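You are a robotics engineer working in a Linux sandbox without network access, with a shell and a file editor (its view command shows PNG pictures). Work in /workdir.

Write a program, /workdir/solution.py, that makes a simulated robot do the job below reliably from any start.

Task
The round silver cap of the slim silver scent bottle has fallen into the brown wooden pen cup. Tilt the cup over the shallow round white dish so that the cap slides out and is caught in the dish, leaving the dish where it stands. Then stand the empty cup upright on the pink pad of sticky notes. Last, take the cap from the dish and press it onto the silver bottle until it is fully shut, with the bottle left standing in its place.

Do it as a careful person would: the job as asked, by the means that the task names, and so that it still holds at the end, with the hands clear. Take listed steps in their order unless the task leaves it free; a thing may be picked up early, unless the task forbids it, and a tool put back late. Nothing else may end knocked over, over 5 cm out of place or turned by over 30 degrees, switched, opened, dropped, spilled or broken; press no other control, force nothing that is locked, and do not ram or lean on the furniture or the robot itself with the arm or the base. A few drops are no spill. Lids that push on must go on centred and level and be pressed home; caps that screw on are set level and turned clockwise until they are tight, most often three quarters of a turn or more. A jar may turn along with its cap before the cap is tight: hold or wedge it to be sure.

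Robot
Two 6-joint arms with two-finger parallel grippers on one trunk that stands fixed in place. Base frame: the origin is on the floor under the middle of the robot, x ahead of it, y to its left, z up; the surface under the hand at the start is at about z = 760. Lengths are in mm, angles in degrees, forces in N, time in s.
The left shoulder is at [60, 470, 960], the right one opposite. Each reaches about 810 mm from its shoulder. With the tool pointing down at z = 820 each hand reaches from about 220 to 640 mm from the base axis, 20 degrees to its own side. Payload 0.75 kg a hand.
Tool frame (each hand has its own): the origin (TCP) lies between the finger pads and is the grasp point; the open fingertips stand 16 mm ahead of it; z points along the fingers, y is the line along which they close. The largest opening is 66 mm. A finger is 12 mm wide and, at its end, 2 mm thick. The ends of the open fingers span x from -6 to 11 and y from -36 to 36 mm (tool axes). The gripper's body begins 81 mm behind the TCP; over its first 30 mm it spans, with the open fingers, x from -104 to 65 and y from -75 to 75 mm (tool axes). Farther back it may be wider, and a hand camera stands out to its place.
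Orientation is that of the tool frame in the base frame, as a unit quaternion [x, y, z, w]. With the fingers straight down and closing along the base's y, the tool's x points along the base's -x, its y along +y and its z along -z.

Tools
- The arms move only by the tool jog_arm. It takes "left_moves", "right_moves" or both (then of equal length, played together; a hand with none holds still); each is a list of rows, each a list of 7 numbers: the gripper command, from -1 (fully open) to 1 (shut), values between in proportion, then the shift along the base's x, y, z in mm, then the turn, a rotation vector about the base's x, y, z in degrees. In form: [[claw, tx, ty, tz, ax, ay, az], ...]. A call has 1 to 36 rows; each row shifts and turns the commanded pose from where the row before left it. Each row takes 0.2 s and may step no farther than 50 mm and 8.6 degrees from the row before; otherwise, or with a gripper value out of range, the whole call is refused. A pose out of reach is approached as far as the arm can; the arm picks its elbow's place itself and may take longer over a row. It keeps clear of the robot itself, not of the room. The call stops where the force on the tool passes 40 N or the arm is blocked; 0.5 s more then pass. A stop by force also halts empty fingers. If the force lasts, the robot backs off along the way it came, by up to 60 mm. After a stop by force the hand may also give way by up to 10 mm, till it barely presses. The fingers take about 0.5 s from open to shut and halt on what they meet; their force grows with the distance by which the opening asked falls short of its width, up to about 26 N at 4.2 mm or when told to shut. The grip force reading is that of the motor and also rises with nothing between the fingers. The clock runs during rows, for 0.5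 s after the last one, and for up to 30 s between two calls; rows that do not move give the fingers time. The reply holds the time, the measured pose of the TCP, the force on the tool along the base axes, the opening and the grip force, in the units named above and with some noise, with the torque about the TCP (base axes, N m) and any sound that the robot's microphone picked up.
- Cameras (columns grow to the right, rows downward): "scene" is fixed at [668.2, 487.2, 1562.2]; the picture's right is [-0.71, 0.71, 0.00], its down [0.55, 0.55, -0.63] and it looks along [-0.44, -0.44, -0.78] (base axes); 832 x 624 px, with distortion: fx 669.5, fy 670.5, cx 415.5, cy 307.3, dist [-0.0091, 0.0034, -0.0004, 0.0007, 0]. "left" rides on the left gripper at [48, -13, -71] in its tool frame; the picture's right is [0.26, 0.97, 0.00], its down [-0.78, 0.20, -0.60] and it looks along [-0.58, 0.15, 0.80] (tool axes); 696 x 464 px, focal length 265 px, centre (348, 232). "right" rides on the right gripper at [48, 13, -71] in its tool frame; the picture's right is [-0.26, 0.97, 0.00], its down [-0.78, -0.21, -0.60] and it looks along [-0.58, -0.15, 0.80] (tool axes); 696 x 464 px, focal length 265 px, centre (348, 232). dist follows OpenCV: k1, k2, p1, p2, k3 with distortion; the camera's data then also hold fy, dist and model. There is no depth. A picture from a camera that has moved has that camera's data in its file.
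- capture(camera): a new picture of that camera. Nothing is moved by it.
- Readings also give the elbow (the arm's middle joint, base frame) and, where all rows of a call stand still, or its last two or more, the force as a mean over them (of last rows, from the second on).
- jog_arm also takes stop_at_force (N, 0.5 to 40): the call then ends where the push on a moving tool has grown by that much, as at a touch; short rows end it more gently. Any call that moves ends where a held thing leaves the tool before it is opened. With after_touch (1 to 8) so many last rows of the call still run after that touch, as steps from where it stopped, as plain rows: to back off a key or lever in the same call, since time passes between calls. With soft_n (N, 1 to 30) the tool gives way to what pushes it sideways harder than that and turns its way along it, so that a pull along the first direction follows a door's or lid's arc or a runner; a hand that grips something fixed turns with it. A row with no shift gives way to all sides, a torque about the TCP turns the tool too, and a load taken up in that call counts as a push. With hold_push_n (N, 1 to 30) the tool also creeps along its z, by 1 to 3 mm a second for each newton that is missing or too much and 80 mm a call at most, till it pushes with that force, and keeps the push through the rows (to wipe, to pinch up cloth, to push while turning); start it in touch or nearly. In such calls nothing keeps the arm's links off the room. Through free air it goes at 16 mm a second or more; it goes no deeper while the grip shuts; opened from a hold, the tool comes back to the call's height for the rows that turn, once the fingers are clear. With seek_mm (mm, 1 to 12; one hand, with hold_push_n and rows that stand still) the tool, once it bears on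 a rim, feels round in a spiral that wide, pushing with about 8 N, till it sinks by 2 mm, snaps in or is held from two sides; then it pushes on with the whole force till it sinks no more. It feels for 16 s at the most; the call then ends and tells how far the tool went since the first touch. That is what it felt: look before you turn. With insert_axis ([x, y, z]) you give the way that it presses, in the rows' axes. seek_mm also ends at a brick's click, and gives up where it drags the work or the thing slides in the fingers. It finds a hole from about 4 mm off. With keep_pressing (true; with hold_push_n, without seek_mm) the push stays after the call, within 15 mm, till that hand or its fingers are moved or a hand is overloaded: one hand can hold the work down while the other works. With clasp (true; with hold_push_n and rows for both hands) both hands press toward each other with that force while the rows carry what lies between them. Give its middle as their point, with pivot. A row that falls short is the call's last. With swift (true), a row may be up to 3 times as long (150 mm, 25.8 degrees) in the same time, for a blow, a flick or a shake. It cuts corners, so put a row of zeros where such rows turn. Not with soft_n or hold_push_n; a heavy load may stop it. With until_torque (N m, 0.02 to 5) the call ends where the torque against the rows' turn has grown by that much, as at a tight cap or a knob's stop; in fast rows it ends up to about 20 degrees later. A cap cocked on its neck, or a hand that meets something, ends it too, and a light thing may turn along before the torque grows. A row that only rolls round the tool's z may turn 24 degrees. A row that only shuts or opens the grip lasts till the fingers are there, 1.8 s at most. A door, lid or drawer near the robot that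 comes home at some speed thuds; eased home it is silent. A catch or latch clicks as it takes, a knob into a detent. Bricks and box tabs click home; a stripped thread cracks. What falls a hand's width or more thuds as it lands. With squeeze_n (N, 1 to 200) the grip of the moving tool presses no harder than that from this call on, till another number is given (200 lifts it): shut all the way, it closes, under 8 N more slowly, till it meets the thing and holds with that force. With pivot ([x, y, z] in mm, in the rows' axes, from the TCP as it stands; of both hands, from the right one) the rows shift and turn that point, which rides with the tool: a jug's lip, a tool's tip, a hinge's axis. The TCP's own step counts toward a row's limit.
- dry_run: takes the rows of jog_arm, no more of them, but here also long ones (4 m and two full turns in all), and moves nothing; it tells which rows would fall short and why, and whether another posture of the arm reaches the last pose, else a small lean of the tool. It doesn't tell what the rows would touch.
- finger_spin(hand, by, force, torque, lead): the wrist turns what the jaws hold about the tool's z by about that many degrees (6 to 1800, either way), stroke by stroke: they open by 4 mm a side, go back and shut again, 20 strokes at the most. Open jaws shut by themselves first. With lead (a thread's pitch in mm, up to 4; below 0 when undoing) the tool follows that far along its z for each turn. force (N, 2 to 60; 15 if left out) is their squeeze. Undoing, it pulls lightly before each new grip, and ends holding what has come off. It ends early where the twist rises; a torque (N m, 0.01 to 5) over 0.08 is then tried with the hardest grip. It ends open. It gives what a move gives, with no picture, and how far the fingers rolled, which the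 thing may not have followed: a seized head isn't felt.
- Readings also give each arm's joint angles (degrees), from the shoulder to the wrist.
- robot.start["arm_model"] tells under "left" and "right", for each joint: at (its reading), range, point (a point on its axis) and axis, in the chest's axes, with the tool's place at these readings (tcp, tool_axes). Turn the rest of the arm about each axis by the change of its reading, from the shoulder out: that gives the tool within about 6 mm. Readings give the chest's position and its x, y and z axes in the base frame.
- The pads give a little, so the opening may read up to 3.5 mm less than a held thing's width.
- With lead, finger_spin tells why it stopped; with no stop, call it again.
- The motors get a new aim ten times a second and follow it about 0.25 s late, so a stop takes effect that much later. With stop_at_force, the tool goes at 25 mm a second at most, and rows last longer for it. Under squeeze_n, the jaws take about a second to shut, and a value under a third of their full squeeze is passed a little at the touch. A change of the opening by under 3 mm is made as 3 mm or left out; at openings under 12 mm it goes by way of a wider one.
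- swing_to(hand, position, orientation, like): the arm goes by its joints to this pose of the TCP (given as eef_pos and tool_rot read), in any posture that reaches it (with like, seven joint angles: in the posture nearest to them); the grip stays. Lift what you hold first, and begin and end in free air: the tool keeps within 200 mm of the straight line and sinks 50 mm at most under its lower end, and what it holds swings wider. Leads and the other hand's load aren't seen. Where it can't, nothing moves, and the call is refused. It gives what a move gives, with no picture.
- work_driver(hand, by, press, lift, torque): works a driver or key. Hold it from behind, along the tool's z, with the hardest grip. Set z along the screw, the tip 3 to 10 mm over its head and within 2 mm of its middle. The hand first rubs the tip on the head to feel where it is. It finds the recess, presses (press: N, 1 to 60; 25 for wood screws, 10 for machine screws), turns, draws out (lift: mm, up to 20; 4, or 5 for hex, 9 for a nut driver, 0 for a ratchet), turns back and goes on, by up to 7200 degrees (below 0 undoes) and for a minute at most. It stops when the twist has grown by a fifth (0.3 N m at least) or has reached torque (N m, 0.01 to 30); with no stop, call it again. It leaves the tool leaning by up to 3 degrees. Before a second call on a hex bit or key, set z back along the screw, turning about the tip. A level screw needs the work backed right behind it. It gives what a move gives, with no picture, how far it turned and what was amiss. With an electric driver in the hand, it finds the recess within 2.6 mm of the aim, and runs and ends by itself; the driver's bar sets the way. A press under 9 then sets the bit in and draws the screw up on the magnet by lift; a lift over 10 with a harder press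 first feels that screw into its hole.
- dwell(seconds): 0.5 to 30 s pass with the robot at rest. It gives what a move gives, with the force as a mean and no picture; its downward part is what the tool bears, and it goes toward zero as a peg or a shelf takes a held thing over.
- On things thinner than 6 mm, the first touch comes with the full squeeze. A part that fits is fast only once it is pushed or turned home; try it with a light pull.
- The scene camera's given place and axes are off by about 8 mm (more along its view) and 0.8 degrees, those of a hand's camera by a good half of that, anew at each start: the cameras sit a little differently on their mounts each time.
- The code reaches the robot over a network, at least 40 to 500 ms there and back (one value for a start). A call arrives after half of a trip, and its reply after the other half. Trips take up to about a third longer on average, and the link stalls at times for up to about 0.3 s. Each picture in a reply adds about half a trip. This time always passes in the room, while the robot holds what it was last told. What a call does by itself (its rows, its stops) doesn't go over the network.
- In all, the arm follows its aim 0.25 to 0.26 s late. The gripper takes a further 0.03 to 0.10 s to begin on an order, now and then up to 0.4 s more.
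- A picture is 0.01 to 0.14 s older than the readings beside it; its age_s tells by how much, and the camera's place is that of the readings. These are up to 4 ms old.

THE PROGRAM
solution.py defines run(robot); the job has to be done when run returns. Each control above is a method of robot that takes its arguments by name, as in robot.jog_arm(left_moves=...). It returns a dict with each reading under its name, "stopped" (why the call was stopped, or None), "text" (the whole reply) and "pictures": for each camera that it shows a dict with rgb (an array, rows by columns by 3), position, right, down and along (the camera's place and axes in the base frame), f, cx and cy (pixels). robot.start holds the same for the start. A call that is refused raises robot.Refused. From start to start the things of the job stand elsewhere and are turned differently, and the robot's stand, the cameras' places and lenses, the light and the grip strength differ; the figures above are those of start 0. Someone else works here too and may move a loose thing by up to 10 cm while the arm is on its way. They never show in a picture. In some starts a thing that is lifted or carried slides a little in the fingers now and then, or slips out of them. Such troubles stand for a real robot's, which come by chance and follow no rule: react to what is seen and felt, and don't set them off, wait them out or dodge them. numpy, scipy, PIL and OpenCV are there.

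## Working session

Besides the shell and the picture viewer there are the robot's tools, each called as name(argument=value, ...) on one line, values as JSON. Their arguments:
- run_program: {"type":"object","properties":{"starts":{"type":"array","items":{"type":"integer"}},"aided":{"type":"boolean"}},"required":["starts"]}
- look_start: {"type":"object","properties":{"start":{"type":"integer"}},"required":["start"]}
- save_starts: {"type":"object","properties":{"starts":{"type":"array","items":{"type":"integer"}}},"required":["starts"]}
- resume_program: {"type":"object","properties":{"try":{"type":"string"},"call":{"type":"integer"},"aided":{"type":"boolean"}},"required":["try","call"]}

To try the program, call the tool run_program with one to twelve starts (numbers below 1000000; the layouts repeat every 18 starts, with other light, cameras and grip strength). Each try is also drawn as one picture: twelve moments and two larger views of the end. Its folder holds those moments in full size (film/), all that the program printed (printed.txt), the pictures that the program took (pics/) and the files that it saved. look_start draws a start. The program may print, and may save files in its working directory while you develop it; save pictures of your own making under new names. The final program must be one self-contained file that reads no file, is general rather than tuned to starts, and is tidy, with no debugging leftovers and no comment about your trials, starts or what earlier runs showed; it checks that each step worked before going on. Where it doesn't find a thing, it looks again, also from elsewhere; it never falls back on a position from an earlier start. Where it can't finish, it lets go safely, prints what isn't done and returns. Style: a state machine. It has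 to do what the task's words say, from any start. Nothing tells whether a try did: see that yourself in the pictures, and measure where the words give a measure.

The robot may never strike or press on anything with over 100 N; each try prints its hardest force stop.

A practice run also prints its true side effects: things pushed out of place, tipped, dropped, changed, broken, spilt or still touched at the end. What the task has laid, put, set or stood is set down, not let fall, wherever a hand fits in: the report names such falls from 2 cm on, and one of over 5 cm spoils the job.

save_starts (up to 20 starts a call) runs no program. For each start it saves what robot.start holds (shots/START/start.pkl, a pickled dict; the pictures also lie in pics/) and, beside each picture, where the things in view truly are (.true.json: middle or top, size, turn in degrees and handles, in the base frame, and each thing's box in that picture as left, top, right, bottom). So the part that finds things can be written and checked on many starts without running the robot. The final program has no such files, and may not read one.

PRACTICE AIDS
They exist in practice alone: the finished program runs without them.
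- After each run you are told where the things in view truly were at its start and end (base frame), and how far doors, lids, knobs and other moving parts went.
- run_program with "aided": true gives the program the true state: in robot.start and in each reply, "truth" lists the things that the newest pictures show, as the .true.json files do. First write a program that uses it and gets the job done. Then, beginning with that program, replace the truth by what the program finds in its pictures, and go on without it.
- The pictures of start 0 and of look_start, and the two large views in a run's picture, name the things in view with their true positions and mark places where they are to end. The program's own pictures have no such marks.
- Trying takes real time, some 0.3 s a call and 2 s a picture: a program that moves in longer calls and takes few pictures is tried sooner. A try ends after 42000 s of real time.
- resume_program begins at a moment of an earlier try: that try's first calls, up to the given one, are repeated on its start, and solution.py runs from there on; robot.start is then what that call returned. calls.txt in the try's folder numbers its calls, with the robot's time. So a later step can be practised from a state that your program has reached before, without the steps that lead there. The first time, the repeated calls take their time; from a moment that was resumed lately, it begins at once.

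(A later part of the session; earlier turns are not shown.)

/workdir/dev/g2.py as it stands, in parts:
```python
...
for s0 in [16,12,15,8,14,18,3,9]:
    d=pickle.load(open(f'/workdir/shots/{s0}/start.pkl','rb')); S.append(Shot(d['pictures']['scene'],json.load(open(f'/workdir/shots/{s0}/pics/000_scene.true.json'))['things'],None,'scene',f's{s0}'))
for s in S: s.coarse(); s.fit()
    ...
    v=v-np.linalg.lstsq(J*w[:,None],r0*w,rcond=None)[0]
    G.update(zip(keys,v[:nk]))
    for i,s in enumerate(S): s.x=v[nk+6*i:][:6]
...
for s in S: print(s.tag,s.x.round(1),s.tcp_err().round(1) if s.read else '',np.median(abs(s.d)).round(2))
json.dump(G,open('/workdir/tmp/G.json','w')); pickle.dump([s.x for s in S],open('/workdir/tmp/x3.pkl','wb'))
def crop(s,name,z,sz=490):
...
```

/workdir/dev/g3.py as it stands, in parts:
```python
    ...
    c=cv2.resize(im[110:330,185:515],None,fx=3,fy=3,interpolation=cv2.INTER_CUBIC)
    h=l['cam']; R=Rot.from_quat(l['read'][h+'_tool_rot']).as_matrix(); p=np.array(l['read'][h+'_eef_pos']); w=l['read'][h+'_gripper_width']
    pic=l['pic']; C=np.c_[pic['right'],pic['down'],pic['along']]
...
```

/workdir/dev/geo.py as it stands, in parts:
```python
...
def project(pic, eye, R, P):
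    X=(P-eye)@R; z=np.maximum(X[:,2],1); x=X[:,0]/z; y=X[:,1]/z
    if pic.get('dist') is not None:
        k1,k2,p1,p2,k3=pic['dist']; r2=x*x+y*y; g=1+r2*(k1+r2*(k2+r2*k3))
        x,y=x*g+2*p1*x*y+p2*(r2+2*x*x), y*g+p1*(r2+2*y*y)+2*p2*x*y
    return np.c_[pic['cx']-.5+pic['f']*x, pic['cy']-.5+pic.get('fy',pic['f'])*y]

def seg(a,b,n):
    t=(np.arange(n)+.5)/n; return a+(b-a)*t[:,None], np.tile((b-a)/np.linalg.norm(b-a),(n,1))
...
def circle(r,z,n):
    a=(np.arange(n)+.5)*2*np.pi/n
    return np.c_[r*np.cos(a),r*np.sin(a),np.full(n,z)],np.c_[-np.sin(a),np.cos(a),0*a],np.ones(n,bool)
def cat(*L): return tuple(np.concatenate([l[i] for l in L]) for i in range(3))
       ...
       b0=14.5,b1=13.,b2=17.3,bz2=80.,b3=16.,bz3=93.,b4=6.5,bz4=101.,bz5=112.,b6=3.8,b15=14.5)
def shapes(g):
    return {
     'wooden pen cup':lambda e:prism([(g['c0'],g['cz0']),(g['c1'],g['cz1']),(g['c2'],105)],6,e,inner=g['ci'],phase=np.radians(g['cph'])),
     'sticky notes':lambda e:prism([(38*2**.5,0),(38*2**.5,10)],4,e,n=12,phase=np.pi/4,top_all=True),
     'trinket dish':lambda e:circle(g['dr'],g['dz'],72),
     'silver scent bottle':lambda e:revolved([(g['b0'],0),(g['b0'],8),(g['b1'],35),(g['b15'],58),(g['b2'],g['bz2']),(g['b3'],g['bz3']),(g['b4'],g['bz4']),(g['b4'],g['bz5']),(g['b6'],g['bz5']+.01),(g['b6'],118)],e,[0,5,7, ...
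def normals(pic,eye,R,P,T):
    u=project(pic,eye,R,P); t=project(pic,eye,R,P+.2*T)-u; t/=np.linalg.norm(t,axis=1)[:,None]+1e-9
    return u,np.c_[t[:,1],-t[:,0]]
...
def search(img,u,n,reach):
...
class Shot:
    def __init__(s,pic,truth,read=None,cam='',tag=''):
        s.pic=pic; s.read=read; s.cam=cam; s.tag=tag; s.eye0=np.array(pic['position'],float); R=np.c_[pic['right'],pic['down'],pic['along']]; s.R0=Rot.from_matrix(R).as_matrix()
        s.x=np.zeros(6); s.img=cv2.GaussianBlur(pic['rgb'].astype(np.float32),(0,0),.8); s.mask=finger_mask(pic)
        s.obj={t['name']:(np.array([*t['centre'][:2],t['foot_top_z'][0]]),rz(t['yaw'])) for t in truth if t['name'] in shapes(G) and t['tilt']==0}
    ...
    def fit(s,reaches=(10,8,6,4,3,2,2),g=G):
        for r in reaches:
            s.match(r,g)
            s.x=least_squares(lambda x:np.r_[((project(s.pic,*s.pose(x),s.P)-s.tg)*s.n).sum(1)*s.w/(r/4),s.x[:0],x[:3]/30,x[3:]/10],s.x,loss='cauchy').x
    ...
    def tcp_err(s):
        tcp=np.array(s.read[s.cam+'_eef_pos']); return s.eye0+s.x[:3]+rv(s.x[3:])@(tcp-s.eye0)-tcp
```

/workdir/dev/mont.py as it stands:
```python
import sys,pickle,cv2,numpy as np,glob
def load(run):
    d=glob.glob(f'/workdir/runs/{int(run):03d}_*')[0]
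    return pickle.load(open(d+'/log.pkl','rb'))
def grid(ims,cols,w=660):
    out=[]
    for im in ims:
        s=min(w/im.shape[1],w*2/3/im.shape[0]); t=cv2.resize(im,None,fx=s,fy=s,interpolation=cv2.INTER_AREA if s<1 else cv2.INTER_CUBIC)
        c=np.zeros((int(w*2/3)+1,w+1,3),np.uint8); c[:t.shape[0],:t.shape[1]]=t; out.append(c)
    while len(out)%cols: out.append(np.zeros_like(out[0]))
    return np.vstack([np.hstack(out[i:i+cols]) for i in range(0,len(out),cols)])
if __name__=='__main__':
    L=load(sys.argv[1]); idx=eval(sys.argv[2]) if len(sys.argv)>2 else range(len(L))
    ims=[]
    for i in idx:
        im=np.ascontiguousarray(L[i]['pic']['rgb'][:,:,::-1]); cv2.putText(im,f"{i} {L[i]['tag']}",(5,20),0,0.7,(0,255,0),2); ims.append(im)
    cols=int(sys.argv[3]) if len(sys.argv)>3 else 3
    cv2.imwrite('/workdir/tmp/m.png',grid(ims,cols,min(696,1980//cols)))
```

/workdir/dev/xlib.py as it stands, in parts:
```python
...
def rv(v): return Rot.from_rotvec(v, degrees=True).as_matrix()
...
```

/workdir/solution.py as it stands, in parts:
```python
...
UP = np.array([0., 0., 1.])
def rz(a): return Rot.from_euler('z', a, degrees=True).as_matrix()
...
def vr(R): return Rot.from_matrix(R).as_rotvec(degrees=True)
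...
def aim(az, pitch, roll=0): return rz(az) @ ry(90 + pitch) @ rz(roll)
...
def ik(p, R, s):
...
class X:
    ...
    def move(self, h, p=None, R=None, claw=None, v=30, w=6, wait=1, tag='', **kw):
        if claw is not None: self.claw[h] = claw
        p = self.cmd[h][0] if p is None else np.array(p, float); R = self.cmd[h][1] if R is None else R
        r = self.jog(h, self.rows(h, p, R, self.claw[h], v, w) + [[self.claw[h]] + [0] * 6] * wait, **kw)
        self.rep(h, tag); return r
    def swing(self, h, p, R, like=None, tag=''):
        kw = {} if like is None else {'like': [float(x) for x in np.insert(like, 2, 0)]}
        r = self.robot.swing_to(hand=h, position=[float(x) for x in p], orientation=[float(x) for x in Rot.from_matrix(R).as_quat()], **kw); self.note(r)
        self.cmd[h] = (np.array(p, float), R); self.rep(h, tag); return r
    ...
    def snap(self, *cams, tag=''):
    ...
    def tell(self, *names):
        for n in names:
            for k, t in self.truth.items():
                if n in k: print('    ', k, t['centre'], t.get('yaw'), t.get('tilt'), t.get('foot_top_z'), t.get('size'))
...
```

View /workdir/tmp/m.png

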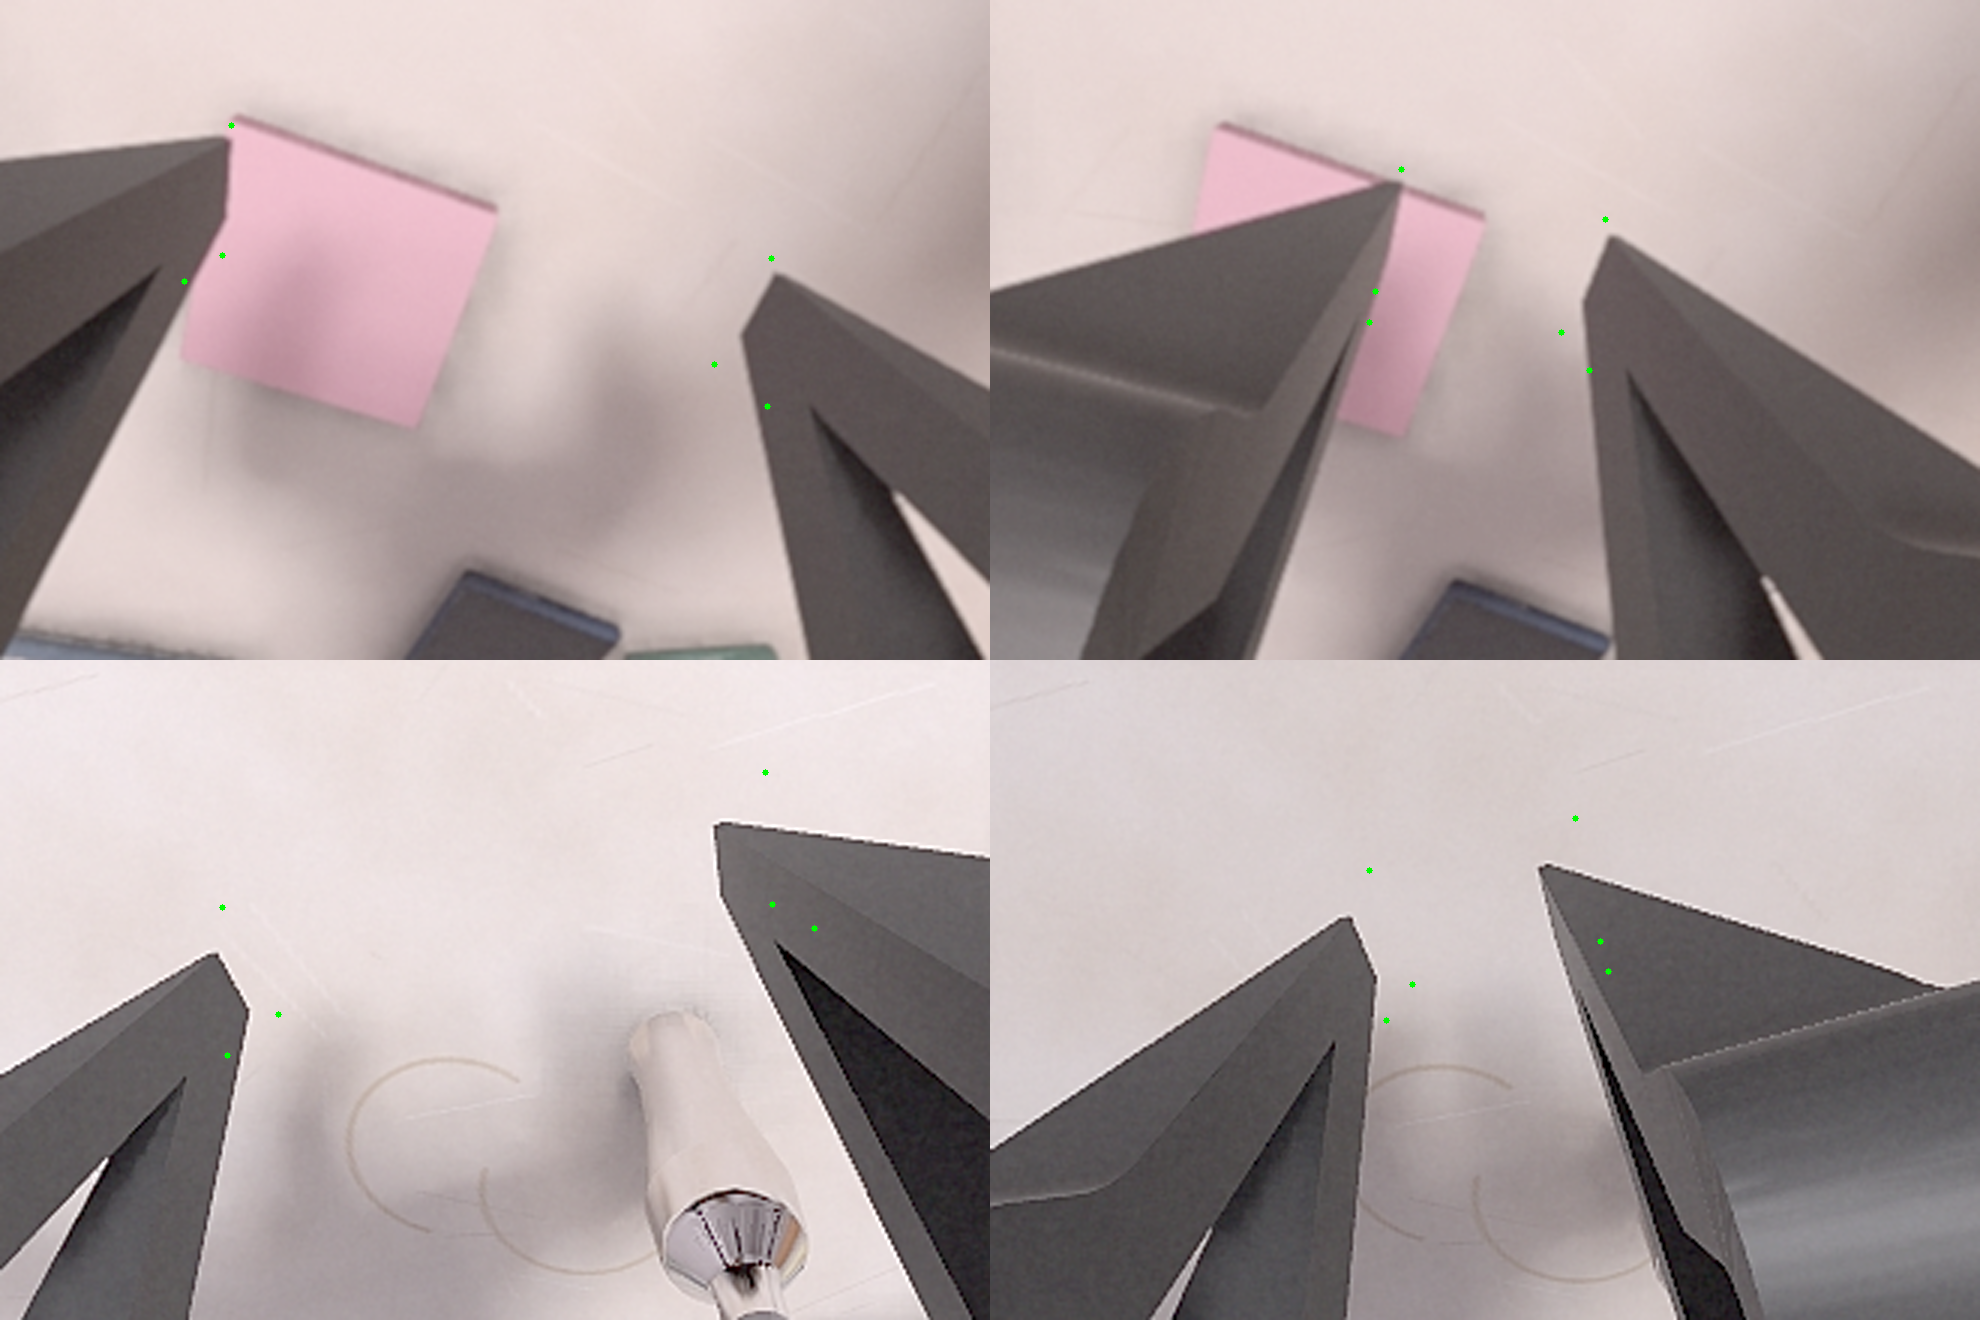

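```bash
cd /workdir/dev; cat > g4.py <<'E'
from geo import *
np.set_printoptions(suppress=True,linewidth=200)
F=dict(xa=9.5,xb=-1.,xc=-12.,t=1.5,xd=17.,yd=17.,y0=0.,yc=0.,zt=16.)
def fingers(f,w):
    out=[]
    for s in(-1,1):
        y=w/2+f['y0']; m=np.array([1,s,1])
        a=np.array([f['xa'],y,f['zt']])*m; b=np.array([f['xb'],y,f['zt']])*m; c=np.array([f['xc'],y+f['yc'],-25])*m
        a2=np.array([f['xa'],y+f['t'],f['zt']])*m; d=np.array([f['xd'],y+f['yd'],-15])*m
        for p,q,n in((a+(b-a)*.1,b+(a-b)*.1,8),(b+(c-b)*.03,c,20),(a2+(d-a2)*.04,d,20)):
            P,T=seg(p,q,n); out.append((P,T,np.ones(n,bool)))
    return cat(*out)
class FS:
    def __init__(s,pic,read,h,key):
        s.pic=pic; R=Rot.from_quat(read[h+'_tool_rot']).as_matrix(); p=np.array(read[h+'_eef_pos']); s.w=read[h+'_gripper_width']
        s.eye0=(pic['position']-p)@R; s.R0=Rot.from_matrix(R.T@np.c_[pic['right'],pic['down'],pic['along']]).as_matrix(); s.key=key
        s.img=cv2.GaussianBlur(pic['rgb'].astype(np.float32),(0,0),.8)
    def pose(s,x): return s.eye0+x[:3],rv(x[3:])@s.R0
    def match(s,x,r):
        P,T,_=fingers(F,s.w); u,n=normals(s.pic,*s.pose(x),P,T); d,w=search(s.img,u,n,r); s.tg=u+n*d[:,None]; s.n=n; s.wt=np.sqrt(w/(w+8)); s.d=d
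    def res(s,x,f): return ((project(s.pic,*s.pose(x),fingers(f,s.w)[0])-s.tg)*s.n).sum(1)*s.wt
    def coarse(s):
        g=np.log(s.img.mean(2)+10); gx=cv2.Sobel(g,cv2.CV_32F,1,0)/8; gy=cv2.Sobel(g,cv2.CV_32F,0,1)/8; m=np.sqrt(gx*gx+gy*gy)+.03
        A=cv2.GaussianBlur(np.dstack([gx/m,gy/m]),(0,0),2); P,T,_=fingers(F,s.w); u,n=normals(s.pic,*s.pose(np.zeros(6)),P,T); rng=35; tg=[]
        for k in(slice(0,48),slice(48,96)):
            nn=n[k]*np.sign(((u[k]-u[k].mean(0))*n[k]).sum(1))[:,None]
            sc=sum(A[int(b)-rng:int(b)+rng+1,int(a)-rng:int(a)+rng+1]@v for (a,b),v in zip(u[k]+.5,nn)); j=np.unravel_index(sc.argmax(),sc.shape); tg.append(u[k][:8]+[j[1]-rng,j[0]-rng])
        return least_squares(lambda x:np.r_[(project(s.pic,*s.pose(x),np.r_[P[:8],P[48:56]])-np.vstack(tg)).ravel(),x[:3]/3,x[3:]/.3],np.zeros(6)).x
if __name__=='__main__':
  S=[]
  for i in range(20):
    d=pickle.load(open(f'/workdir/shots/{i}/start.pkl','rb'))
    for h in('left','right'): S.append(FS(d['pictures'][h],d,h,(i,h)))
  for l in load(5)[2:8]: S.append(FS(l['pic'],l['read'],l['cam'],(3,l['cam'])))
  X={s.key:s.coarse() for s in S[:40]}; K=list(X); keys=[k for k in F if k not in('zt',)]
  for r in[8,6,5,4,3,2,2,2]:
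    for s in S: s.match(X[s.key],r)
    def res(v):
        f=dict(F); f.update(zip(keys,v)); x=v[len(keys):].reshape(-1,6)
        return np.concatenate([s.res(x[K.index(s.key)],f)/(r/6) for s in S]+[(x/[3,3,3,.4,.4,.4]).ravel()])
    v=np.r_[[F[k] for k in keys],np.concatenate([X[k] for k in K])]; nk=len(keys)
    r0=res(v); w=1/np.sqrt(1+r0**2); w[-240:]=1; J=np.zeros((len(r0),len(v)))
    own=np.r_[np.repeat([K.index(s.key) for s in S],96),np.repeat(np.arange(40),6)]
    for j in range(nk): d=np.zeros(len(v)); d[j]=1e-3; J[:,j]=(res(v+d)-r0)/1e-3
    for j in range(6):
        d=np.zeros(len(v)); d[nk+j::6]=1e-3; J[np.arange(len(r0)),nk+6*own+j]=(res(v+d)-r0)/1e-3
    v=v-np.linalg.lstsq(J*w[:,None],r0*w,rcond=None)[0]; F.update(zip(keys,v[:nk])); X=dict(zip(K,v[nk:].reshape(-1,6)))
  print({k:round(float(v),2) for k,v in F.items()})
  for s in S[:16]+S[40:]: print(s.key,s.w,s.eye0.round(1),X[s.key].round(1),(s.eye0+X[s.key][:3]).round(1),np.median(abs(s.d)).round(2),(abs(s.d)<1).mean().round(2))
  A=np.array([X[k] for k in K]); print(A.mean(0).round(2),A.std(0).round(2), min((abs(s.d)<1).mean() for s in S))
E
python3 g4.py
```

```text
{'xa': 8.22, 'xb': -1.42, 'xc': -15.53, 't': 2.3, 'xd': 14.67, 'yd': 15.04, 'y0': -0.18, 'yc': 3.71, 'zt': 16.0}
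(0, 'left') 66.1 [ 48.5 -13.  -71. ] [-1.6  3.3 -2.6 -0.1 -0.3 -0.2] [ 46.9  -9.6 -73.6] 0.08 1.0
(0, 'right') 66.1 [ 47.7  11.  -72. ] [4.8 4.7 4.9 0.5 0.2 1.9] [ 52.4  15.7 -67.1] 0.17 0.9
(1, 'left') 66.0 [ 48.5 -13.2 -71. ] [ 4.4 -0.7  2.4  0.3  0.1 -0. ] [ 52.9 -13.8 -68.7] 0.04 1.0
(1, 'right') 66.0 [ 47.9  11.2 -72.1] [-3.5  1.7  6.7 -0.   0.1 -0.3] [ 44.4  12.9 -65.4] 0.07 0.98
(2, 'left') 66.0 [ 48.4 -13.4 -70.8] [ 4.5 -1.4 -5.6  0.3 -0.2 -0.1] [ 53.  -14.8 -76.4] 0.04 1.0
(2, 'right') 66.0 [ 48.   11.  -71.7] [-4.5 -1.2  5.   0.1 -0.3  0.2] [ 43.5   9.8 -66.8] 0.06 0.99
(3, 'left') 66.0 [ 48.8 -13.2 -70.8] [-1.4 -0.7  2.2 -0.1 -0.2 -0.1] [ 47.4 -13.9 -68.6] 0.25 0.99
(3, 'right') 66.0 [ 48.   10.8 -71.6] [ 0.5  8.  -4.6  0.1  1.4  2.6] [ 48.5  18.8 -76.2] 0.48 0.82
(4, 'left') 66.0 [ 48.5 -13.4 -70.9] [-1.6  0.6  2.4 -0.1  0.   0. ] [ 46.9 -12.8 -68.5] 0.08 1.0
(4, 'right') 66.0 [ 48.1  11.1 -71.7] [ 1.2  2.3 -0.4  0.6  0.4  2.4] [ 49.2  13.4 -72.1] 0.14 0.88
(5, 'left') 65.9 [ 48.6 -13.5 -71.1] [-0.5  3.  -7.2 -0.   0.3 -0.4] [ 48.1 -10.5 -78.4] 0.09 1.0
(5, 'right') 65.9 [ 47.8  10.9 -71.9] [-1.5 -0.5 -4.4 -1.1  0.2  3.4] [ 46.3  10.4 -76.3] 0.72 0.62
(6, 'left') 65.9 [ 48.6 -13.3 -70.8] [-5.   0.5  6.1  0.1 -0.3  0.2] [ 43.6 -12.8 -64.8] 0.09 0.99
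(6, 'right') 65.9 [ 47.8  10.9 -71.9] [-1.3  1.1  3.7 -0.1  0.3 -0.3] [ 46.5  12.  -68.1] 0.07 1.0
(7, 'left') 66.0 [ 48.2 -12.9 -71.1] [-2.1 -3.2 -1.9  0.3 -0.2 -0.1] [ 46.1 -16.1 -73. ] 0.08 0.98
(7, 'right') 66.0 [ 48.   11.  -72.1] [-1.8  3.7  4.1  0.   0.2  0.3] [ 46.2  14.7 -68. ] 0.06 1.0
(3, 'left') 52.9 [ 48.4 -13.1 -70.9] [-1.4 -0.7  2.2 -0.1 -0.2 -0.1] [ 47.  -13.8 -68.7] 0.22 0.9
(3, 'right') 52.9 [ 48.1  11.1 -71.8] [ 0.5  8.  -4.6  0.1  1.4  2.6] [ 48.6  19.2 -76.3] 0.56 0.71
(3, 'left') 40.0 [ 48.7 -13.3 -70.8] [-1.4 -0.7  2.2 -0.1 -0.2 -0.1] [ 47.3 -14.  -68.5] 0.12 1.0
(3, 'right') 40.0 [ 48.2  10.9 -71.9] [ 0.5  8.  -4.6  0.1  1.4  2.6] [ 48.7  18.9 -76.4] 0.54 0.83
(3, 'left') 25.1 [ 48.8 -13.1 -71.4] [-1.4 -0.7  2.2 -0.1 -0.2 -0.1] [ 47.3 -13.9 -69.2] 0.45 0.96
(3, 'right') 25.1 [ 48.2  10.9 -71.9] [ 0.5  8.  -4.6  0.1  1.4  2.6] [ 48.7  18.9 -76.4] 0.51 0.71
[0.   1.04 1.05 0.14 0.01 0.17] [3.82 2.41 4.45 0.59 0.33 1.35] 0.5208333333333334
```

```bash
cd /workdir/dev; cat >> g4.py <<'E'
  ims=[]
  for s in [S[1],S[7],S[11],S[3],S[9],S[45]]:
    im=s.pic['rgb'][:,:,::-1]; im=(255*(im/255.)**.55).astype(np.uint8)
    c=cv2.resize(im[130:350,185:515],None,fx=2,fy=2,interpolation=cv2.INTER_CUBIC)
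    for u in project(s.pic,*s.pose(X[s.key]),fingers(F,s.w)[0]): cv2.circle(c,tuple(((u-[185,130]+.5)*2).astype(int)),1,(0,255,0),-1)
    ims.append(c)
  cv2.imwrite('/workdir/tmp/m.png',np.vstack([np.hstack(ims[:3]),np.hstack(ims[3:])]))
E
python3 g4.py >/dev/null
```

```text
(no output)
```

View /workdir/tmp/m.png

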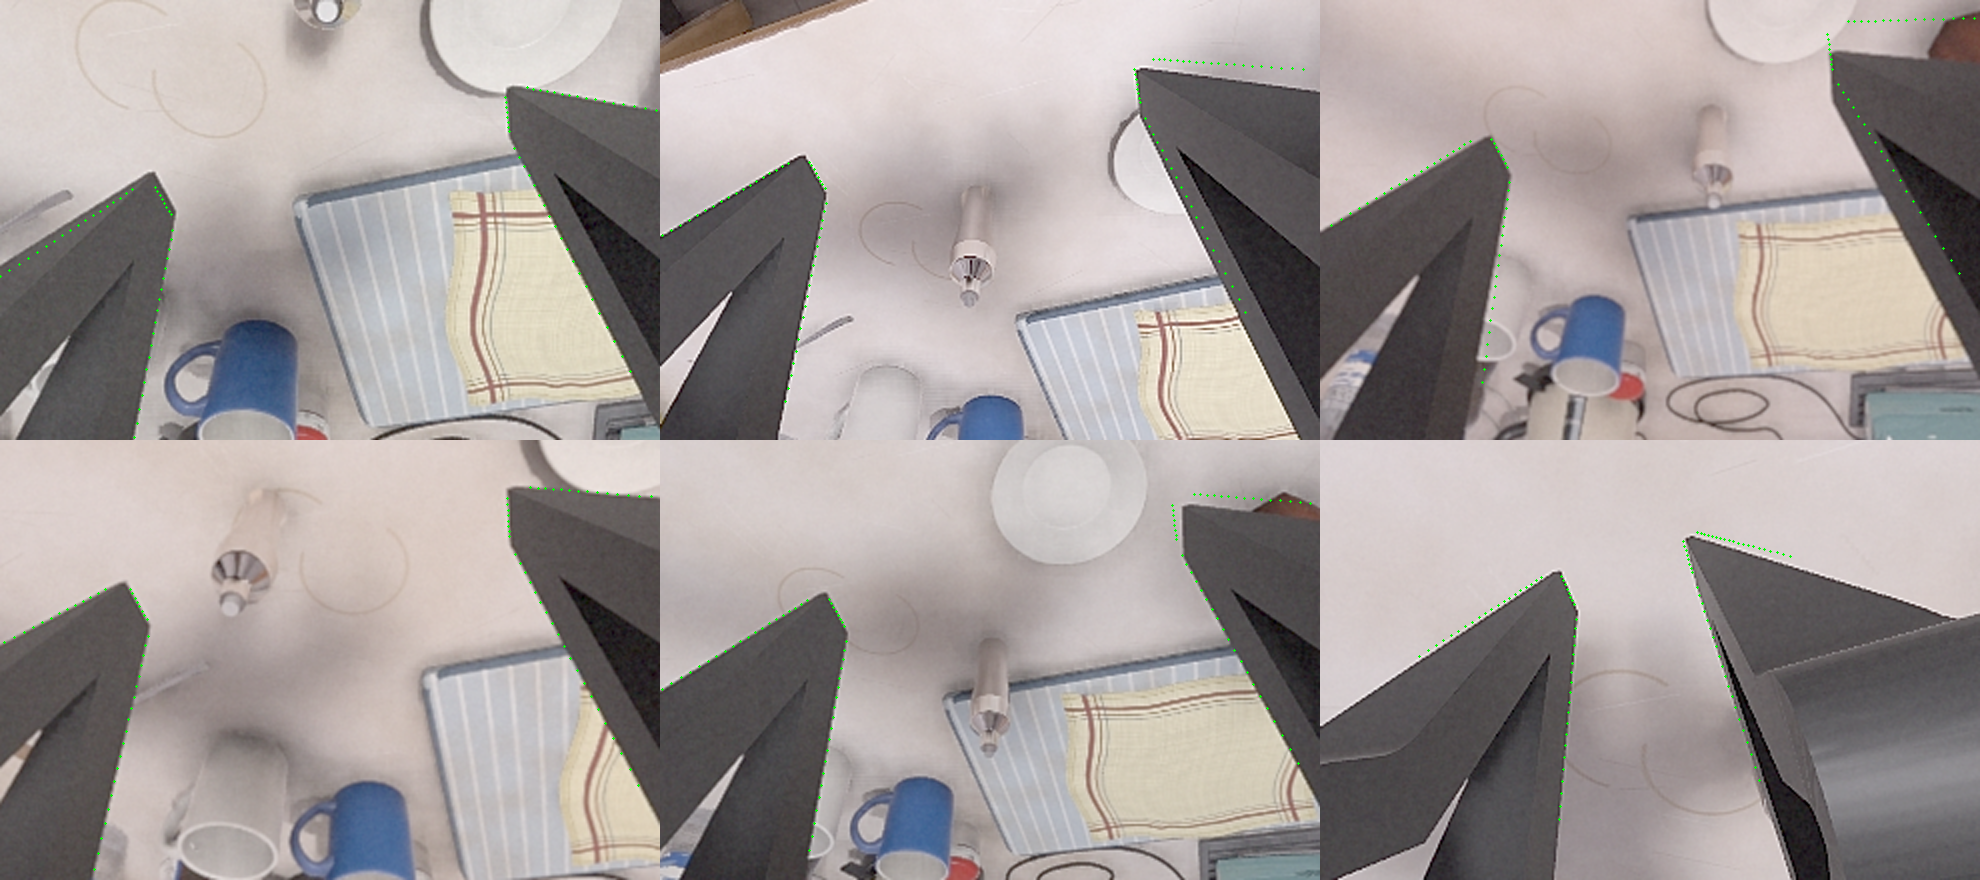

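```bash
cd /workdir/dev; sed -i "s/^F=dict(.*/F=dict(xa=8.22,xb=-1.42,xc=-15.5,t=2.3,xd=14.67,yd=15.04,y0=-.18,yc=3.7,zt=16.)/" g4.py; python3 g4.py | cut -c1-140 | (head -1; tail -8)
python3 - <<'E'
import re,json
s=open('/workdir/dev/geo.py').read()
G=json.load(open('/workdir/tmp/G.json'))
s=s.replace("def shapes(g):","G.update("+repr({k:round(v,2) for k,v in G.items()})+")\ndef shapes(g):")
open('/workdir/dev/geo.py','w').write(s)
E
cat > e2.py <<'E'
import sys; sys.path.insert(0,'/workdir/dev')
from geo import *
import g4
def mount(x,h):
    s=g4.FS(x.robot.start['pictures'][h],x.robot.start,h,0); v=s.coarse()
    for r in [8,5,3,2,2]:
        s.match(v,r); v=least_squares(lambda v:np.r_[s.res(v,g4.F)/(r/6),v/[3,3,3,.4,.4,.4]],v,loss='soft_l1').x
    print('mount',h,v.round(1),np.median(abs(s.d)))
    return s.pose(v)
def true_tool(x,h,M,tag=''):
    pic=x.snap(h,tag=tag)[0]; s=Shot(pic,list(x.truth.values()),x.r,h); s.coarse(); s.fit(); eye,R=s.pose()
    Rt=R@M[1].T; p=eye-Rt@M[0]; pm,Rm=x.pose(h)
    print('   true-read',(p-pm).round(1),vr(Rt@Rm.T).round(1),np.median(abs(s.d)).round(2)); return p,Rt
def run(robot):
    x = X(robot); h = 'left'; s = -1; M=mount(x,h)
    cup = x.truth['wooden pen cup']; c = np.array(cup['centre']); c[2] = 760
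    dish = np.array(x.truth['trinket dish']['centre']); pad = np.array(x.truth['sticky notes']['centre'])
    az0 = math.degrees(math.atan2(c[1] - 470, c[0] - 60))
    az = az0 + (cup['yaw'] + 30 - az0 + 30) % 60 - 30
    x.move('right', x.cmd['right'][0] + [0, -200, 50])
    TH = 30; HG = 45
    R = aim(az, TH); p = c + [0, 0, HG]
    pre = p - 90 * R[:, 2] + [0, 0, 90]
    x.swing(h, pre, R, ik(pre, R, s)[1], 'swing')
    x.move(h, p - 80 * R[:, 2], tag='pre'); off=0
    for back in [80,50,25,0]:
        pt,Rt=true_tool(x,h,M,'appr'); off=pt-x.cmd[h][0]
        x.move(h, p - back * R[:, 2]-off, v=10, tag=f'near{back}')
    true_tool(x,h,M,'at'); x.tell('cup')
    x.move(h, claw=1, wait=2, tag='shut'); x.snap(h, 'scene', tag='shut'); x.tell('cup')
    x.move(h, x.cmd[h][0] + [0, 0, 90], v=15, tag='lift'); x.snap(h, 'scene', tag='lift'); x.tell('cup', 'cap')
    if x.r['left_gripper_width']<30: return
    azp = math.degrees(math.atan2(dish[1] - 470, dish[0] - 60))
    side = 1
    def pose(tau):
        Rg = aim(azp, TH)
        ax = rz(azp) @ np.array([side, 0, 0.]); d = np.cross(ax, UP)
        twist = side * -min(tau, 120) / 120 * 25
        T = rv(ax * tau); u = T @ UP
        lipdir = T @ d
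        lip = np.array([dish[0], dish[1], 0]) - 15 * d + UP * np.interp(tau, [0, 45, 75, 95, 120, 150], [935, 890, 840, 815, 802, 795])
        return lip - 26 * lipdir - u * (105 - HG), T @ rz(twist) @ Rg
    for tau in [0, 20, 40, 60, 80, 90, 95, 100, 105, 110, 115, 120, 125, 130, 135, 140, 145, 150]:
        p, R = pose(tau)
        x.move(h, p, R, v=15, w=4, tag=f'tau{tau}')
        if tau >= 90: 
            x.snap('scene', h, tag=f'tau{tau}'); x.tell('cup', 'cap')
            if x.truth['silver bottle cap']['centre'][2] < 785: break
    for t in [t for t in [120, 90, 60, 30, 0] if t<tau]:
        p, R = pose(t); x.move(h, p + [0, 0, 30], R, v=20, w=6, tag=f'back{t}')
    x.snap('scene', h, tag='back'); x.tell('cup', 'cap')
    R = aim(az, TH); p = pad + [0, 0, 5 + HG]
    x.move(h, p + [0, 0, 60], R, tag='overpad'); x.snap('scene', h, tag='overpad'); x.tell('cup')
    x.move(h, p + [0, 0, 10], R, v=10, tag='low'); x.snap('scene', h, tag='low'); x.tell('cup')
    x.move(h, p + [0, 0, -10], R, v=3, tag='touch', stop_at_force=6); x.snap('scene', h, tag='touch'); x.tell('cup')
    x.move(h, claw=-1, wait=2, tag='open'); x.snap('scene', h, tag='open'); x.tell('cup')
    x.move(h, x.cmd[h][0] - 70 * R[:, 2], v=15, tag='out')
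    x.move(h, x.cmd[h][0] + [0, 0, 130], tag='up'); x.snap('scene', tag='end'); x.tell('cup', 'cap')
E
cp e2.py ../solution.py
```

```text
{'xa': 7.69, 'xb': -1.98, 'xc': -16.58, 't': 2.29, 'xd': 14.07, 'yd': 15.29, 'y0': -0.08, 'yc': 3.97, 'zt': 16.0}
```

run_program(starts=[0], aided=true)

```text
start 0: the program ran to its end; ended at 80 s after 84 calls; force stops 1, the hardest at 40 N; side effects: chrome scent/cap tipped; picture: runs/006_start0/film.png
truly, at the start (base frame, mm): wooden pen cup middle [451.0, 201.0, 812.0], turned -167.0 degrees; trinket dish middle [405.0, 81.0, 772.0], turned 174.0 degrees; sticky notes middle [421.0, 358.0, 765.0], turned 78.0 degrees; silver scent bottle middle [357.0, -24.0, 819.0], turned -131.0 degrees; silver bottle cap middle [451.0, 201.0, 787.0], turned -167.0 degrees; mug middle [595.0, -280.0, 807.0], turned -80.0 degrees; mug middle [665.0, -180.0, 807.0], turned -125.0 degrees; creased handkerchief middle [668.0, 147.0, 777.0], its own corners [[526.0, 285.0, 778.0], [528.0, 26.0, 780.0], [793.0, 20.0, 777.0], [791.0, 279.0, 781.0]], 100% lying open; teaspoon middle [490.0, -320.0, 767.0], turned -78.0 degrees; table ironing board middle [665.0, 150.0, 768.0], turned -90.0 degrees
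truly, at the end (base frame, mm): wooden pen cup middle [437.0, 344.0, 822.0], turned 174.0 degrees; trinket dish middle [405.0, 81.0, 772.0], turned 174.0 degrees; sticky notes middle [421.0, 358.0, 765.0], turned 78.0 degrees; silver scent bottle middle [357.0, -24.0, 819.0], turned -131.0 degrees; mobile phone middle [525.0, 475.0, 765.0], turned 76.0 degrees; power bank middle [515.0, 575.0, 771.0], turned 108.0 degrees; grey lead plug middle [641.0, 438.0, 763.0], turned 113.0 degrees; teaspoon middle [490.0, -320.0, 767.0], turned -78.0 degrees; mug middle [595.0, -280.0, 807.0], turned -80.0 degrees; silver bottle cap middle [388.0, 53.0, 787.0], turned -178.0 degrees; lid middle [705.0, -350.0, 913.0], turned 35.0 degrees; lid middle [670.0, -460.0, 970.0], turned -90.0 degrees; mug middle [665.0, -180.0, 807.0], turned -125.0 degrees; creased handkerchief middle [668.0, 147.0, 777.0], its own corners [[526.0, 285.0, 778.0], [528.0, 26.0, 780.0], [793.0, 20.0, 777.0], [791.0, 279.0, 781.0]], 100% lying open; table ironing board middle [665.0, 150.0, 768.0], turned -90.0 degrees; coffee jar middle [705.0, -350.0, 841.0], turned 35.0 degrees
truly, parts that move: dial turns from 0 (shut) to 355 (open) degrees: 0 at the start, 0 to 0 on the way, 0 at the end
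.6 -0.3 -1. ] [-1.7  0.6  0.9] q [  59.9   37.3  114.5   55.6  -68.7 -149.4] F [4.9, -10.7, -14.1] w 56.3 22.5 {}
back90 left t 58.1 p [458.5 130.3 875.9] err [-2.6 -0.5 -1.4] [-1.3  1.6  2.1] q [  53.4   30.   118.1   50.7  -49.4 -123.3] F [7.2, -11.4, -12.4] w 56.3 23.0 {}
back60 left t 60.2 p [461.9 133.3 885.7] err [-2.9 -0.8 -1.8] [-0.6  2.8  3.1] q [ 47.8  23.1 119.2  43.6 -31.3 -94.3] F [8.8, -10.8, -11.2] w 56.3 22.8 {}
back30 left t 62.3 p [450.7 125.9 891.3] err [-4.8  0.1 -4.7] [0.4 4.4 3.4] q [ 44.3  19.3 119.3  26.3 -17.4 -52.4] F [4.2, -5.0, -11.9] w 56.3 23.0 {}
back0 left t 64.4 p [429.4 109.6 898. ] err [-6.3  1.4 -7. ] [1.5 5.8 3.1] q [ 42.7  17.1 119.1 -19.9 -11.8  20.6] F [2.2, -2.6, -9.4] w 56.3 22.5 {}
     wooden pen cup [442.0, 87.0, 910.0] 143.0 5 [853.0, 967.0] [77.0, 67.0, 105.0]
     silver bottle cap [388.0, 53.0, 787.0] -178.0 114 [767.0, 807.0] [25.0, 25.0, 38.0]
overpad left t 67.6 p [417.7 355.7 884.3] err [-3.3 -2.3  9.3] [-1.5  4.2  2.7] q [ 19.2   1.3 150.2   5.7 -27.9  -0.2] F [11.3, -6.4, -10.0] w 56.3 22.6 {}
     wooden pen cup [440.0, 347.0, 897.0] 175.0 4 [841.0, 953.0] [77.0, 67.0, 105.0]
low left t 69.9 p [420.  355.6 845.4] err [-1.  -2.4 20.4] [-2.3  2.6  2.7] q [ 19.   12.9 151.    3.9 -42.    2. ] F [3.2, -2.6, 7.7] w 56.3 22.4 {}
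     wooden pen cup [441.0, 346.0, 859.0] 175.0 4 [804.0, 914.0] [77.0, 67.0, 105.0]
STOP stopped in row 8 (left hand): the force on the tool changed by as much as was asked; the commanded pose now lies on the row's line, as far along as the tool got
touch left t 72.9 p [416.9 357.1 822.4] err [-4.1 -0.9 17.4] [-2.   3.3  2.8] q [ 18.9  18.7 151.    3.4 -47.2   2.6] F [-0.8, 0.3, -4.1] w 56.3 22.6 {}
     wooden pen cup [439.0, 347.0, 836.0] 175.0 4 [780.0, 891.0] [77.0, 67.0, 105.0]
open left t 74.9 p [416.8 356.9 821.8] err [-4.2 -1.1 16.8] [-1.9  3.5  2.8] q [ 18.9  18.8 151.    3.4 -47.    2.6] F [1.0, -0.9, -5.4] w 66.1 0.0 {}
     wooden pen cup [437.0, 344.0, 822.0] 174.0 0 [770.0, 875.0] [77.0, 67.0, 105.0]
out left t 77.4 p [361.7 374.3 857.4] err [-1.3 -1.4 17.4] [-2.2  3.3  3. ] q [ 19.7   3.2 162.9   4.8 -43.5   2. ] F [10.2, -1.0, -16.6] w 66.1 0.1 {}
up left t 79.7 p [359.3 374.5 967.4] err [-3.7 -1.2 -2.6] [-1.7  4.1  2.5] q [ 19.4 -29.8 155.   56.6  -3.2 -51.5] F [-0.6, -2.6, -2.3] w 66.1 0.0 {}
     wooden pen cup [437.0, 344.0, 822.0] 174.0 0 [770.0, 875.0] [77.0, 67.0, 105.0]
     silver bottle cap [388.0, 53.0, 787.0] -178.0 114 [767.0, 807.0] [25.0, 25.0, 38.0]
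```

```bash
cd /workdir; grep -v "^back" runs/006_start0/printed.txt | cut -c1-190 | sed 's/\[77.0, 67.0, 105.0\]//; s/\[25.0, 25.0, 38.0\]//' | head -58; python3 -c "
import sys; sys.path.insert(0,'dev')
from mont import *
L=load(6); print([(i,l['tag'],l['cam'][0]) for i,l in enumerate(L)])"
```

```text
mount left [-1.5  3.4 -2.6 -0.1 -0.4 -0.2] 0.06922667846083641
 right t 2.3 p [ 357.2 -219.3 1077.4] err [3.8 2.8 0.5] [ 0.1  0.6 -0.1] q [40.   6.8 78.2  0.2 96.3 40. ] F [13.3, 13.4, 6.5] w 66.1 0.0 {}
swing left t 5.8 p [376.6 223.2 939.9] err [ 0.1 -0.6 -0.1] [-0.3  0.2 -0.2] q [ 52.2  -2.6 140.3  69.3 -31.8 -46.4] F [2.9, 0.7, 5.8] w 66.1 0.1 {}
pre left t 7.6 p [382.7 221.9 842.8] err [-2.   0.6 -2.2] [ 0.4  0.5 -0.2] q [ 51.3  18.2 141.7  44.4 -43.7 -16.5] F [-2.7, 1.4, 7.9] w 66.1 0.0 {}
   true-read [-2.7 -4.4  4. ] [-0.8 -0.5 -0.2] 0.3
near80 left t 9.0 p [387.2 225.8 840.2] err [-2.3  0.8 -3. ] [ 0.5  0.5 -0.3] q [ 49.9  18.8 141.7  42.4 -43.8 -15.6] F [-3.8, 1.3, 7.9] w 66.1 0.1 {}
   true-read [-2.8 -4.8  4.7] [-0.9 -0.5 -0.1] 0.3
near50 left t 11.1 p [411.1 220.7 824.8] err [-3.5  3.  -3.5] [ 0.7  0.3 -0.2] q [ 46.9  23.8 137.2  38.6 -43.6 -14.3] F [-9.1, 6.1, 6.4] w 66.1 0.0 {}
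   true-read [-3.3 -4.5  4.6] [-0.9 -0.4 -0.6] 0.25
near25 left t 12.8 p [433.3 211.7 812.5] err [-3.9  2.9 -3.9] [ 0.7  0.5 -0.2] q [ 44.9  28.1 132.2  36.7 -42.4 -14.2] F [-8.7, 4.7, 6.5] w 66.1 0.1 {}
   true-read [-3.5 -4.6  4.3] [-0.8 -0.7 -0.9] 0.22
near0 left t 14.6 p [454.7 204.8 801. ] err [-3.7  2.1 -3.6] [ 0.5  0.5 -0.1] q [ 43.1  31.9 127.4  34.9 -41.4 -14.1] F [-8.6, 5.6, 6.2] w 66.1 0.0 {}
   true-read [-3.5 -4.5  4.1] [-0.7 -0.8 -1.3] 0.3
     wooden pen cup [464.0, 196.0, 812.0] -169.0 0 [760.0, 865.0] 
shut left t 16.9 p [454.7 204.9 799.5] err [-3.7  2.2 -5.1] [ 0.4  0.8 -0.2] q [ 42.9  32.  127.3  34.6 -41.1 -13.8] F [-6.9, 5.3, 5.0] w 57.4 26.3 {}
     wooden pen cup [474.0, 195.0, 812.0] 174.0 0 [760.0, 865.0] 
lift left t 19.4 p [455.3 205.9 873.9] err [ -3.1   3.2 -20.7] [1.7 2.2 0.2] q [ 42.9  17.7 127.6  50.6 -29.4 -32.7] F [5.0, -4.8, -12.0] w 57.1 25.4 {}
     wooden pen cup [475.0, 199.0, 886.0] 175.0 1 [833.0, 939.0] 
     silver bottle cap [473.0, 200.0, 860.0] -178.0 1 [841.0, 880.0] 
tau0 left t 22.4 p [431.3 111.6 867.2] err [-4.4  3.4 -7.8] [0.8 1.1 0. ] q [ 41.7  22.6 121.5 -14.9 -23.3  10.4] F [-10.4, 8.4, 3.9] w 57.1 25.5 {}
tau20 left t 24.4 p [447.5 126.  859.7] err [-2.4  5.2 -7.8] [1.  1.4 0.1] q [ 41.9  24.1 121.3   1.7 -24.3 -23.9] F [-5.9, 7.3, 5.6] w 57.1 25.5 {}
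tau40 left t 26.5 p [457.4 134.6 857.8] err [-2.6  4.8 -7.9] [0.8 1.  0.2] q [ 43.6  25.4 121.3  19.  -28.8 -57.9] F [-5.9, 8.7, 6.0] w 57.1 25.6 {}
tau60 left t 28.5 p [461.8 139.1 849.4] err [-3.   5.  -8.1] [0.9 1.1 0.2] q [ 46.3  28.7 120.9  31.4 -36.5 -85.7] F [-6.9, 8.8, 5.7] w 57.1 25.6 {}
tau80 left t 30.6 p [461.5 137.6 841.1] err [-2.3  4.4 -7.8] [0.9 1.3 0.2] q [  50.    33.   119.6   40.5  -46.5 -108.6] F [-5.6, 8.2, 6.7] w 57.1 25.4 {}
tau90 left t 32.0 p [459.5 135.5 840. ] err [-1.6  4.7 -7.2] [0.6 1.1 0.2] q [  52.2   35.5  118.6   44.4  -52.5 -118.7] F [-6.3, 8.4, 6.8] w 57.1 25.2 {}
     wooden pen cup [463.0, 109.0, 841.0] 131.0 90 [803.0, 878.0] 
     silver bottle cap [473.0, 200.0, 860.0] -178.0 1 [841.0, 880.0] 
tau95 left t 33.8 p [457.4 133.8 838.5] err [-1.8  4.7 -7.6] [0.8 1.2 0.2] q [  53.4   36.9  117.9   46.1  -55.4 -123.7] F [-5.0, 10.1, 7.3] w 57.1 25.2 {}
     wooden pen cup [461.0, 107.0, 838.0] 132.0 95 [796.0, 881.0] 
     silver bottle cap [473.0, 200.0, 860.0] -178.0 1 [841.0, 880.0] 
tau100 left t 35.6 p [456.3 131.8 841.2] err [-0.8  4.6 -7.2] [0.9 1.2 0.1] q [  54.4   37.7  117.3   47.8  -58.  -129. ] F [-4.7, 10.2, 7.6] w 57.1 25.8 {}
     wooden pen cup [460.0, 106.0, 840.0] 133.0 100 [793.0, 887.0] 
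     silver bottle cap [473.0, 200.0, 860.0] -178.0 1 [841.0, 880.0] 
tau105 left t 37.4 p [453.4 129.  843.1] err [-1.1  4.1 -7.3] [0.6 1.  0. ] q [  55.6   38.8  116.6   49.2  -61.  -133.5] F [-4.8, 10.2, 6.7] w 57.1 25.7 {}
     wooden pen cup [458.0, 104.0, 841.0] 134.0 105 [790.0, 892.0] 
     silver bottle cap [473.0, 200.0, 860.0] -178.0 1 [841.0, 880.0] 
tau110 left t 39.1 p [450.3 127.  844.9] err [-1.5  4.5 -7.3] [ 0.8  1.  -0.3] q [  56.7   39.8  116.1   50.3  -63.9 -138.2] F [-5.9, 8.9, 7.7] w 57.1 25.7 {}
     wooden pen cup [455.0, 102.0, 842.0] 135.0 110 [787.0, 897.0] 
     silver bottle cap [473.0, 200.0, 860.0] -178.0 1 [841.0, 880.0] 
tau115 left t 40.9 p [447.8 123.8 846.9] err [-0.9  4.1 -6.6] [ 0.8  1.2 -0. ] q [  57.9   41.1  115.    51.8  -66.9 -142.8] F [-3.7, 9.3, 7.7] w 57.1 25.6 {}
     wooden pen cup [453.0, 100.0, 843.0] 136.0 115 [784.0, 902.0] 
     silver bottle cap [473.0, 200.0, 860.0] -178.0 1 [841.0, 880.0] 
tau120 left t 42.6 p [444.2 120.6 847.3] err [-1.2  3.8 -7.2] [0.7 1.2 0.1] q [  59.1   42.6  113.8   53.2  -69.9 -147.4] F [-4.2, 10.0, 7.7] w 57.1 25.5 {}
     wooden pen cup [450.0, 97.0, 843.0] 138.0 120 [782.0, 905.0] 
     silver bottle cap [473.0, 200.0, 860.0] -178.0 1 [841.0, 880.0] 
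tau125 left t 44.4 p [440.8 118.9 849.6] err [-1.   5.2 -6.9] [0.7 1.4 0.2] q [  59.8   44.1  113.4   52.8  -73.7 -150.4] F [-4.1, 9.2, 7.9] w 57.1 25.4 {}
     wooden pen cup [447.0, 96.0, 845.0] 139.0 125 [782.0, 909.0] 
     silver bottle cap [388.0, 53.0, 787.0] -178.0 114 [767.0, 807.0] 
tau130 left t 46.2 p [437.6 114.8 852. ] err [-0.5  4.4 -6.2] [0.6 1.1 0.2] q [  60.5   45.8  112.4   52.3  -77.4 -153.5] F [-5.4, 10.1, 10.2] w 57.1 25.4 {}
     wooden pen cup [444.0, 93.0, 848.0] 139.0 130 [783.0, 913.0] 
     silver bottle cap [388.0, 53.0, 787.0] -178.0 114 [767.0, 807.0] 
tau135 left t 47.9 p [434.3 108.8 861.9] err [0.1 1.9 2.6] [-1.4  0.6 -0. ] q [  61.3   46.7  111.4   51.5  -81.2 -155.5] F [-8.5, 14.9, 18.3] w 57.1 25.4 {}
     wooden pen cup [441.0, 87.0, 858.0] 140.0 134 [794.0, 923.0] 
     silver bottle cap [388.0, 53.0, 787.0] -178.0 114 [767.0, 807.0] 
STOP stopped in row 3 (left hand): the force on the tool passed its limit at 40 N (the readings are from after the stop); the commanded pose is now the measured one
tau140 left t 50.1 p [429.3 102.9 871.6] err [-0.9 -0.4 11.6] [-3.3 -0.1 -0.4] q [  61.9   47.7  110.4   50.5  -85.3 -157.7] F [0.1, 2.0, 1.6] w 57.1 26.0 {}
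     wooden pen cup [437.0, 82.0, 869.0] 140.0 138 [805.0, 933.0] 
     silver bottle cap [388.0, 53.0, 787.0] -178.0 114 [767.0, 807.0] 
[(0, 'appr', 'l'), (1, 'appr', 'l'), (2, 'appr', 'l'), (3, 'appr', 'l'), (4, 'at', 'l'), (5, 'shut', 'l'), (6, 'shut', 's'), (7, 'lift', 'l'), (8, 'lift', 's'), (9, 'tau90', 's'), (10, 'tau90', 'l'), (11, 'tau95', 's'), (12, 'tau95', 'l'), (13, 'tau100', 's'), (14, 'tau100', 'l'), (15, 'tau105', 's'), (16, 'tau105', 'l'), (17, 'tau110', 's'), (18, 'tau110', 'l'), (19, 'tau115', 's'), (20, 'tau115', 'l'), (21, 'tau120', 's'), (22, 'tau120', 'l'), (23, 'tau125', 's'), (24, 'tau125', 'l'), (25, 'tau130', 's'), (26, 'tau130', 'l'), (27, 'tau135', 's'), (28, 'tau135', 'l'), (29, 'tau140', 's'), (30, 'tau140', 'l'), (31, 'tau145', 's'), (32, 'tau145', 'l'), (33, 'tau150', 's'), (34, 'tau150', 'l'), (35, 'back', 's'), (36, 'back', 'l'), (37, 'overpad', 's'), (38, 'overpad', 'l'), (39, 'low', 's'), (40, 'low', 'l'), (41, 'touch', 's'), (42, 'touch', 'l'), (43, 'open', 's'), (44, 'open', 'l'), (45, 'end', 's')]
```

```bash
cd /workdir/dev; cat > g5.py <<'E'
from geo import *
L=load(6)
def cr(i,P,z=3,w=494,h=400):
    pic=L[i]['pic']; u=project(pic,pic['position'],np.c_[pic['right'],pic['down'],pic['along']],np.array([P],float))[0]
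    M=np.array([[z,0,w/2-u[0]*z],[0,z,h/2-u[1]*z]]); im=cv2.warpAffine(pic['rgb'][:,:,::-1],M,(w,h),flags=cv2.INTER_CUBIC); cv2.putText(im,L[i]['tag'],(5,20),0,.7,(0,255,0),2); return im
def full(i): 
    im=cv2.resize(L[i]['pic']['rgb'][:,60:633,::-1],(494,400),interpolation=cv2.INTER_AREA); cv2.putText(im,L[i]['tag'],(5,20),0,.7,(0,255,0),2); return im
P=[420,90,800]
cv2.imwrite('/workdir/tmp/m.png',np.vstack([np.hstack([full(3),full(4),full(5),full(36)]),np.hstack([cr(21,P,2),cr(23,P,2),cr(27,P,2),cr(45,[400,70,780],4)])]))
E
python3 g5.py
```

```text
(no output)
```

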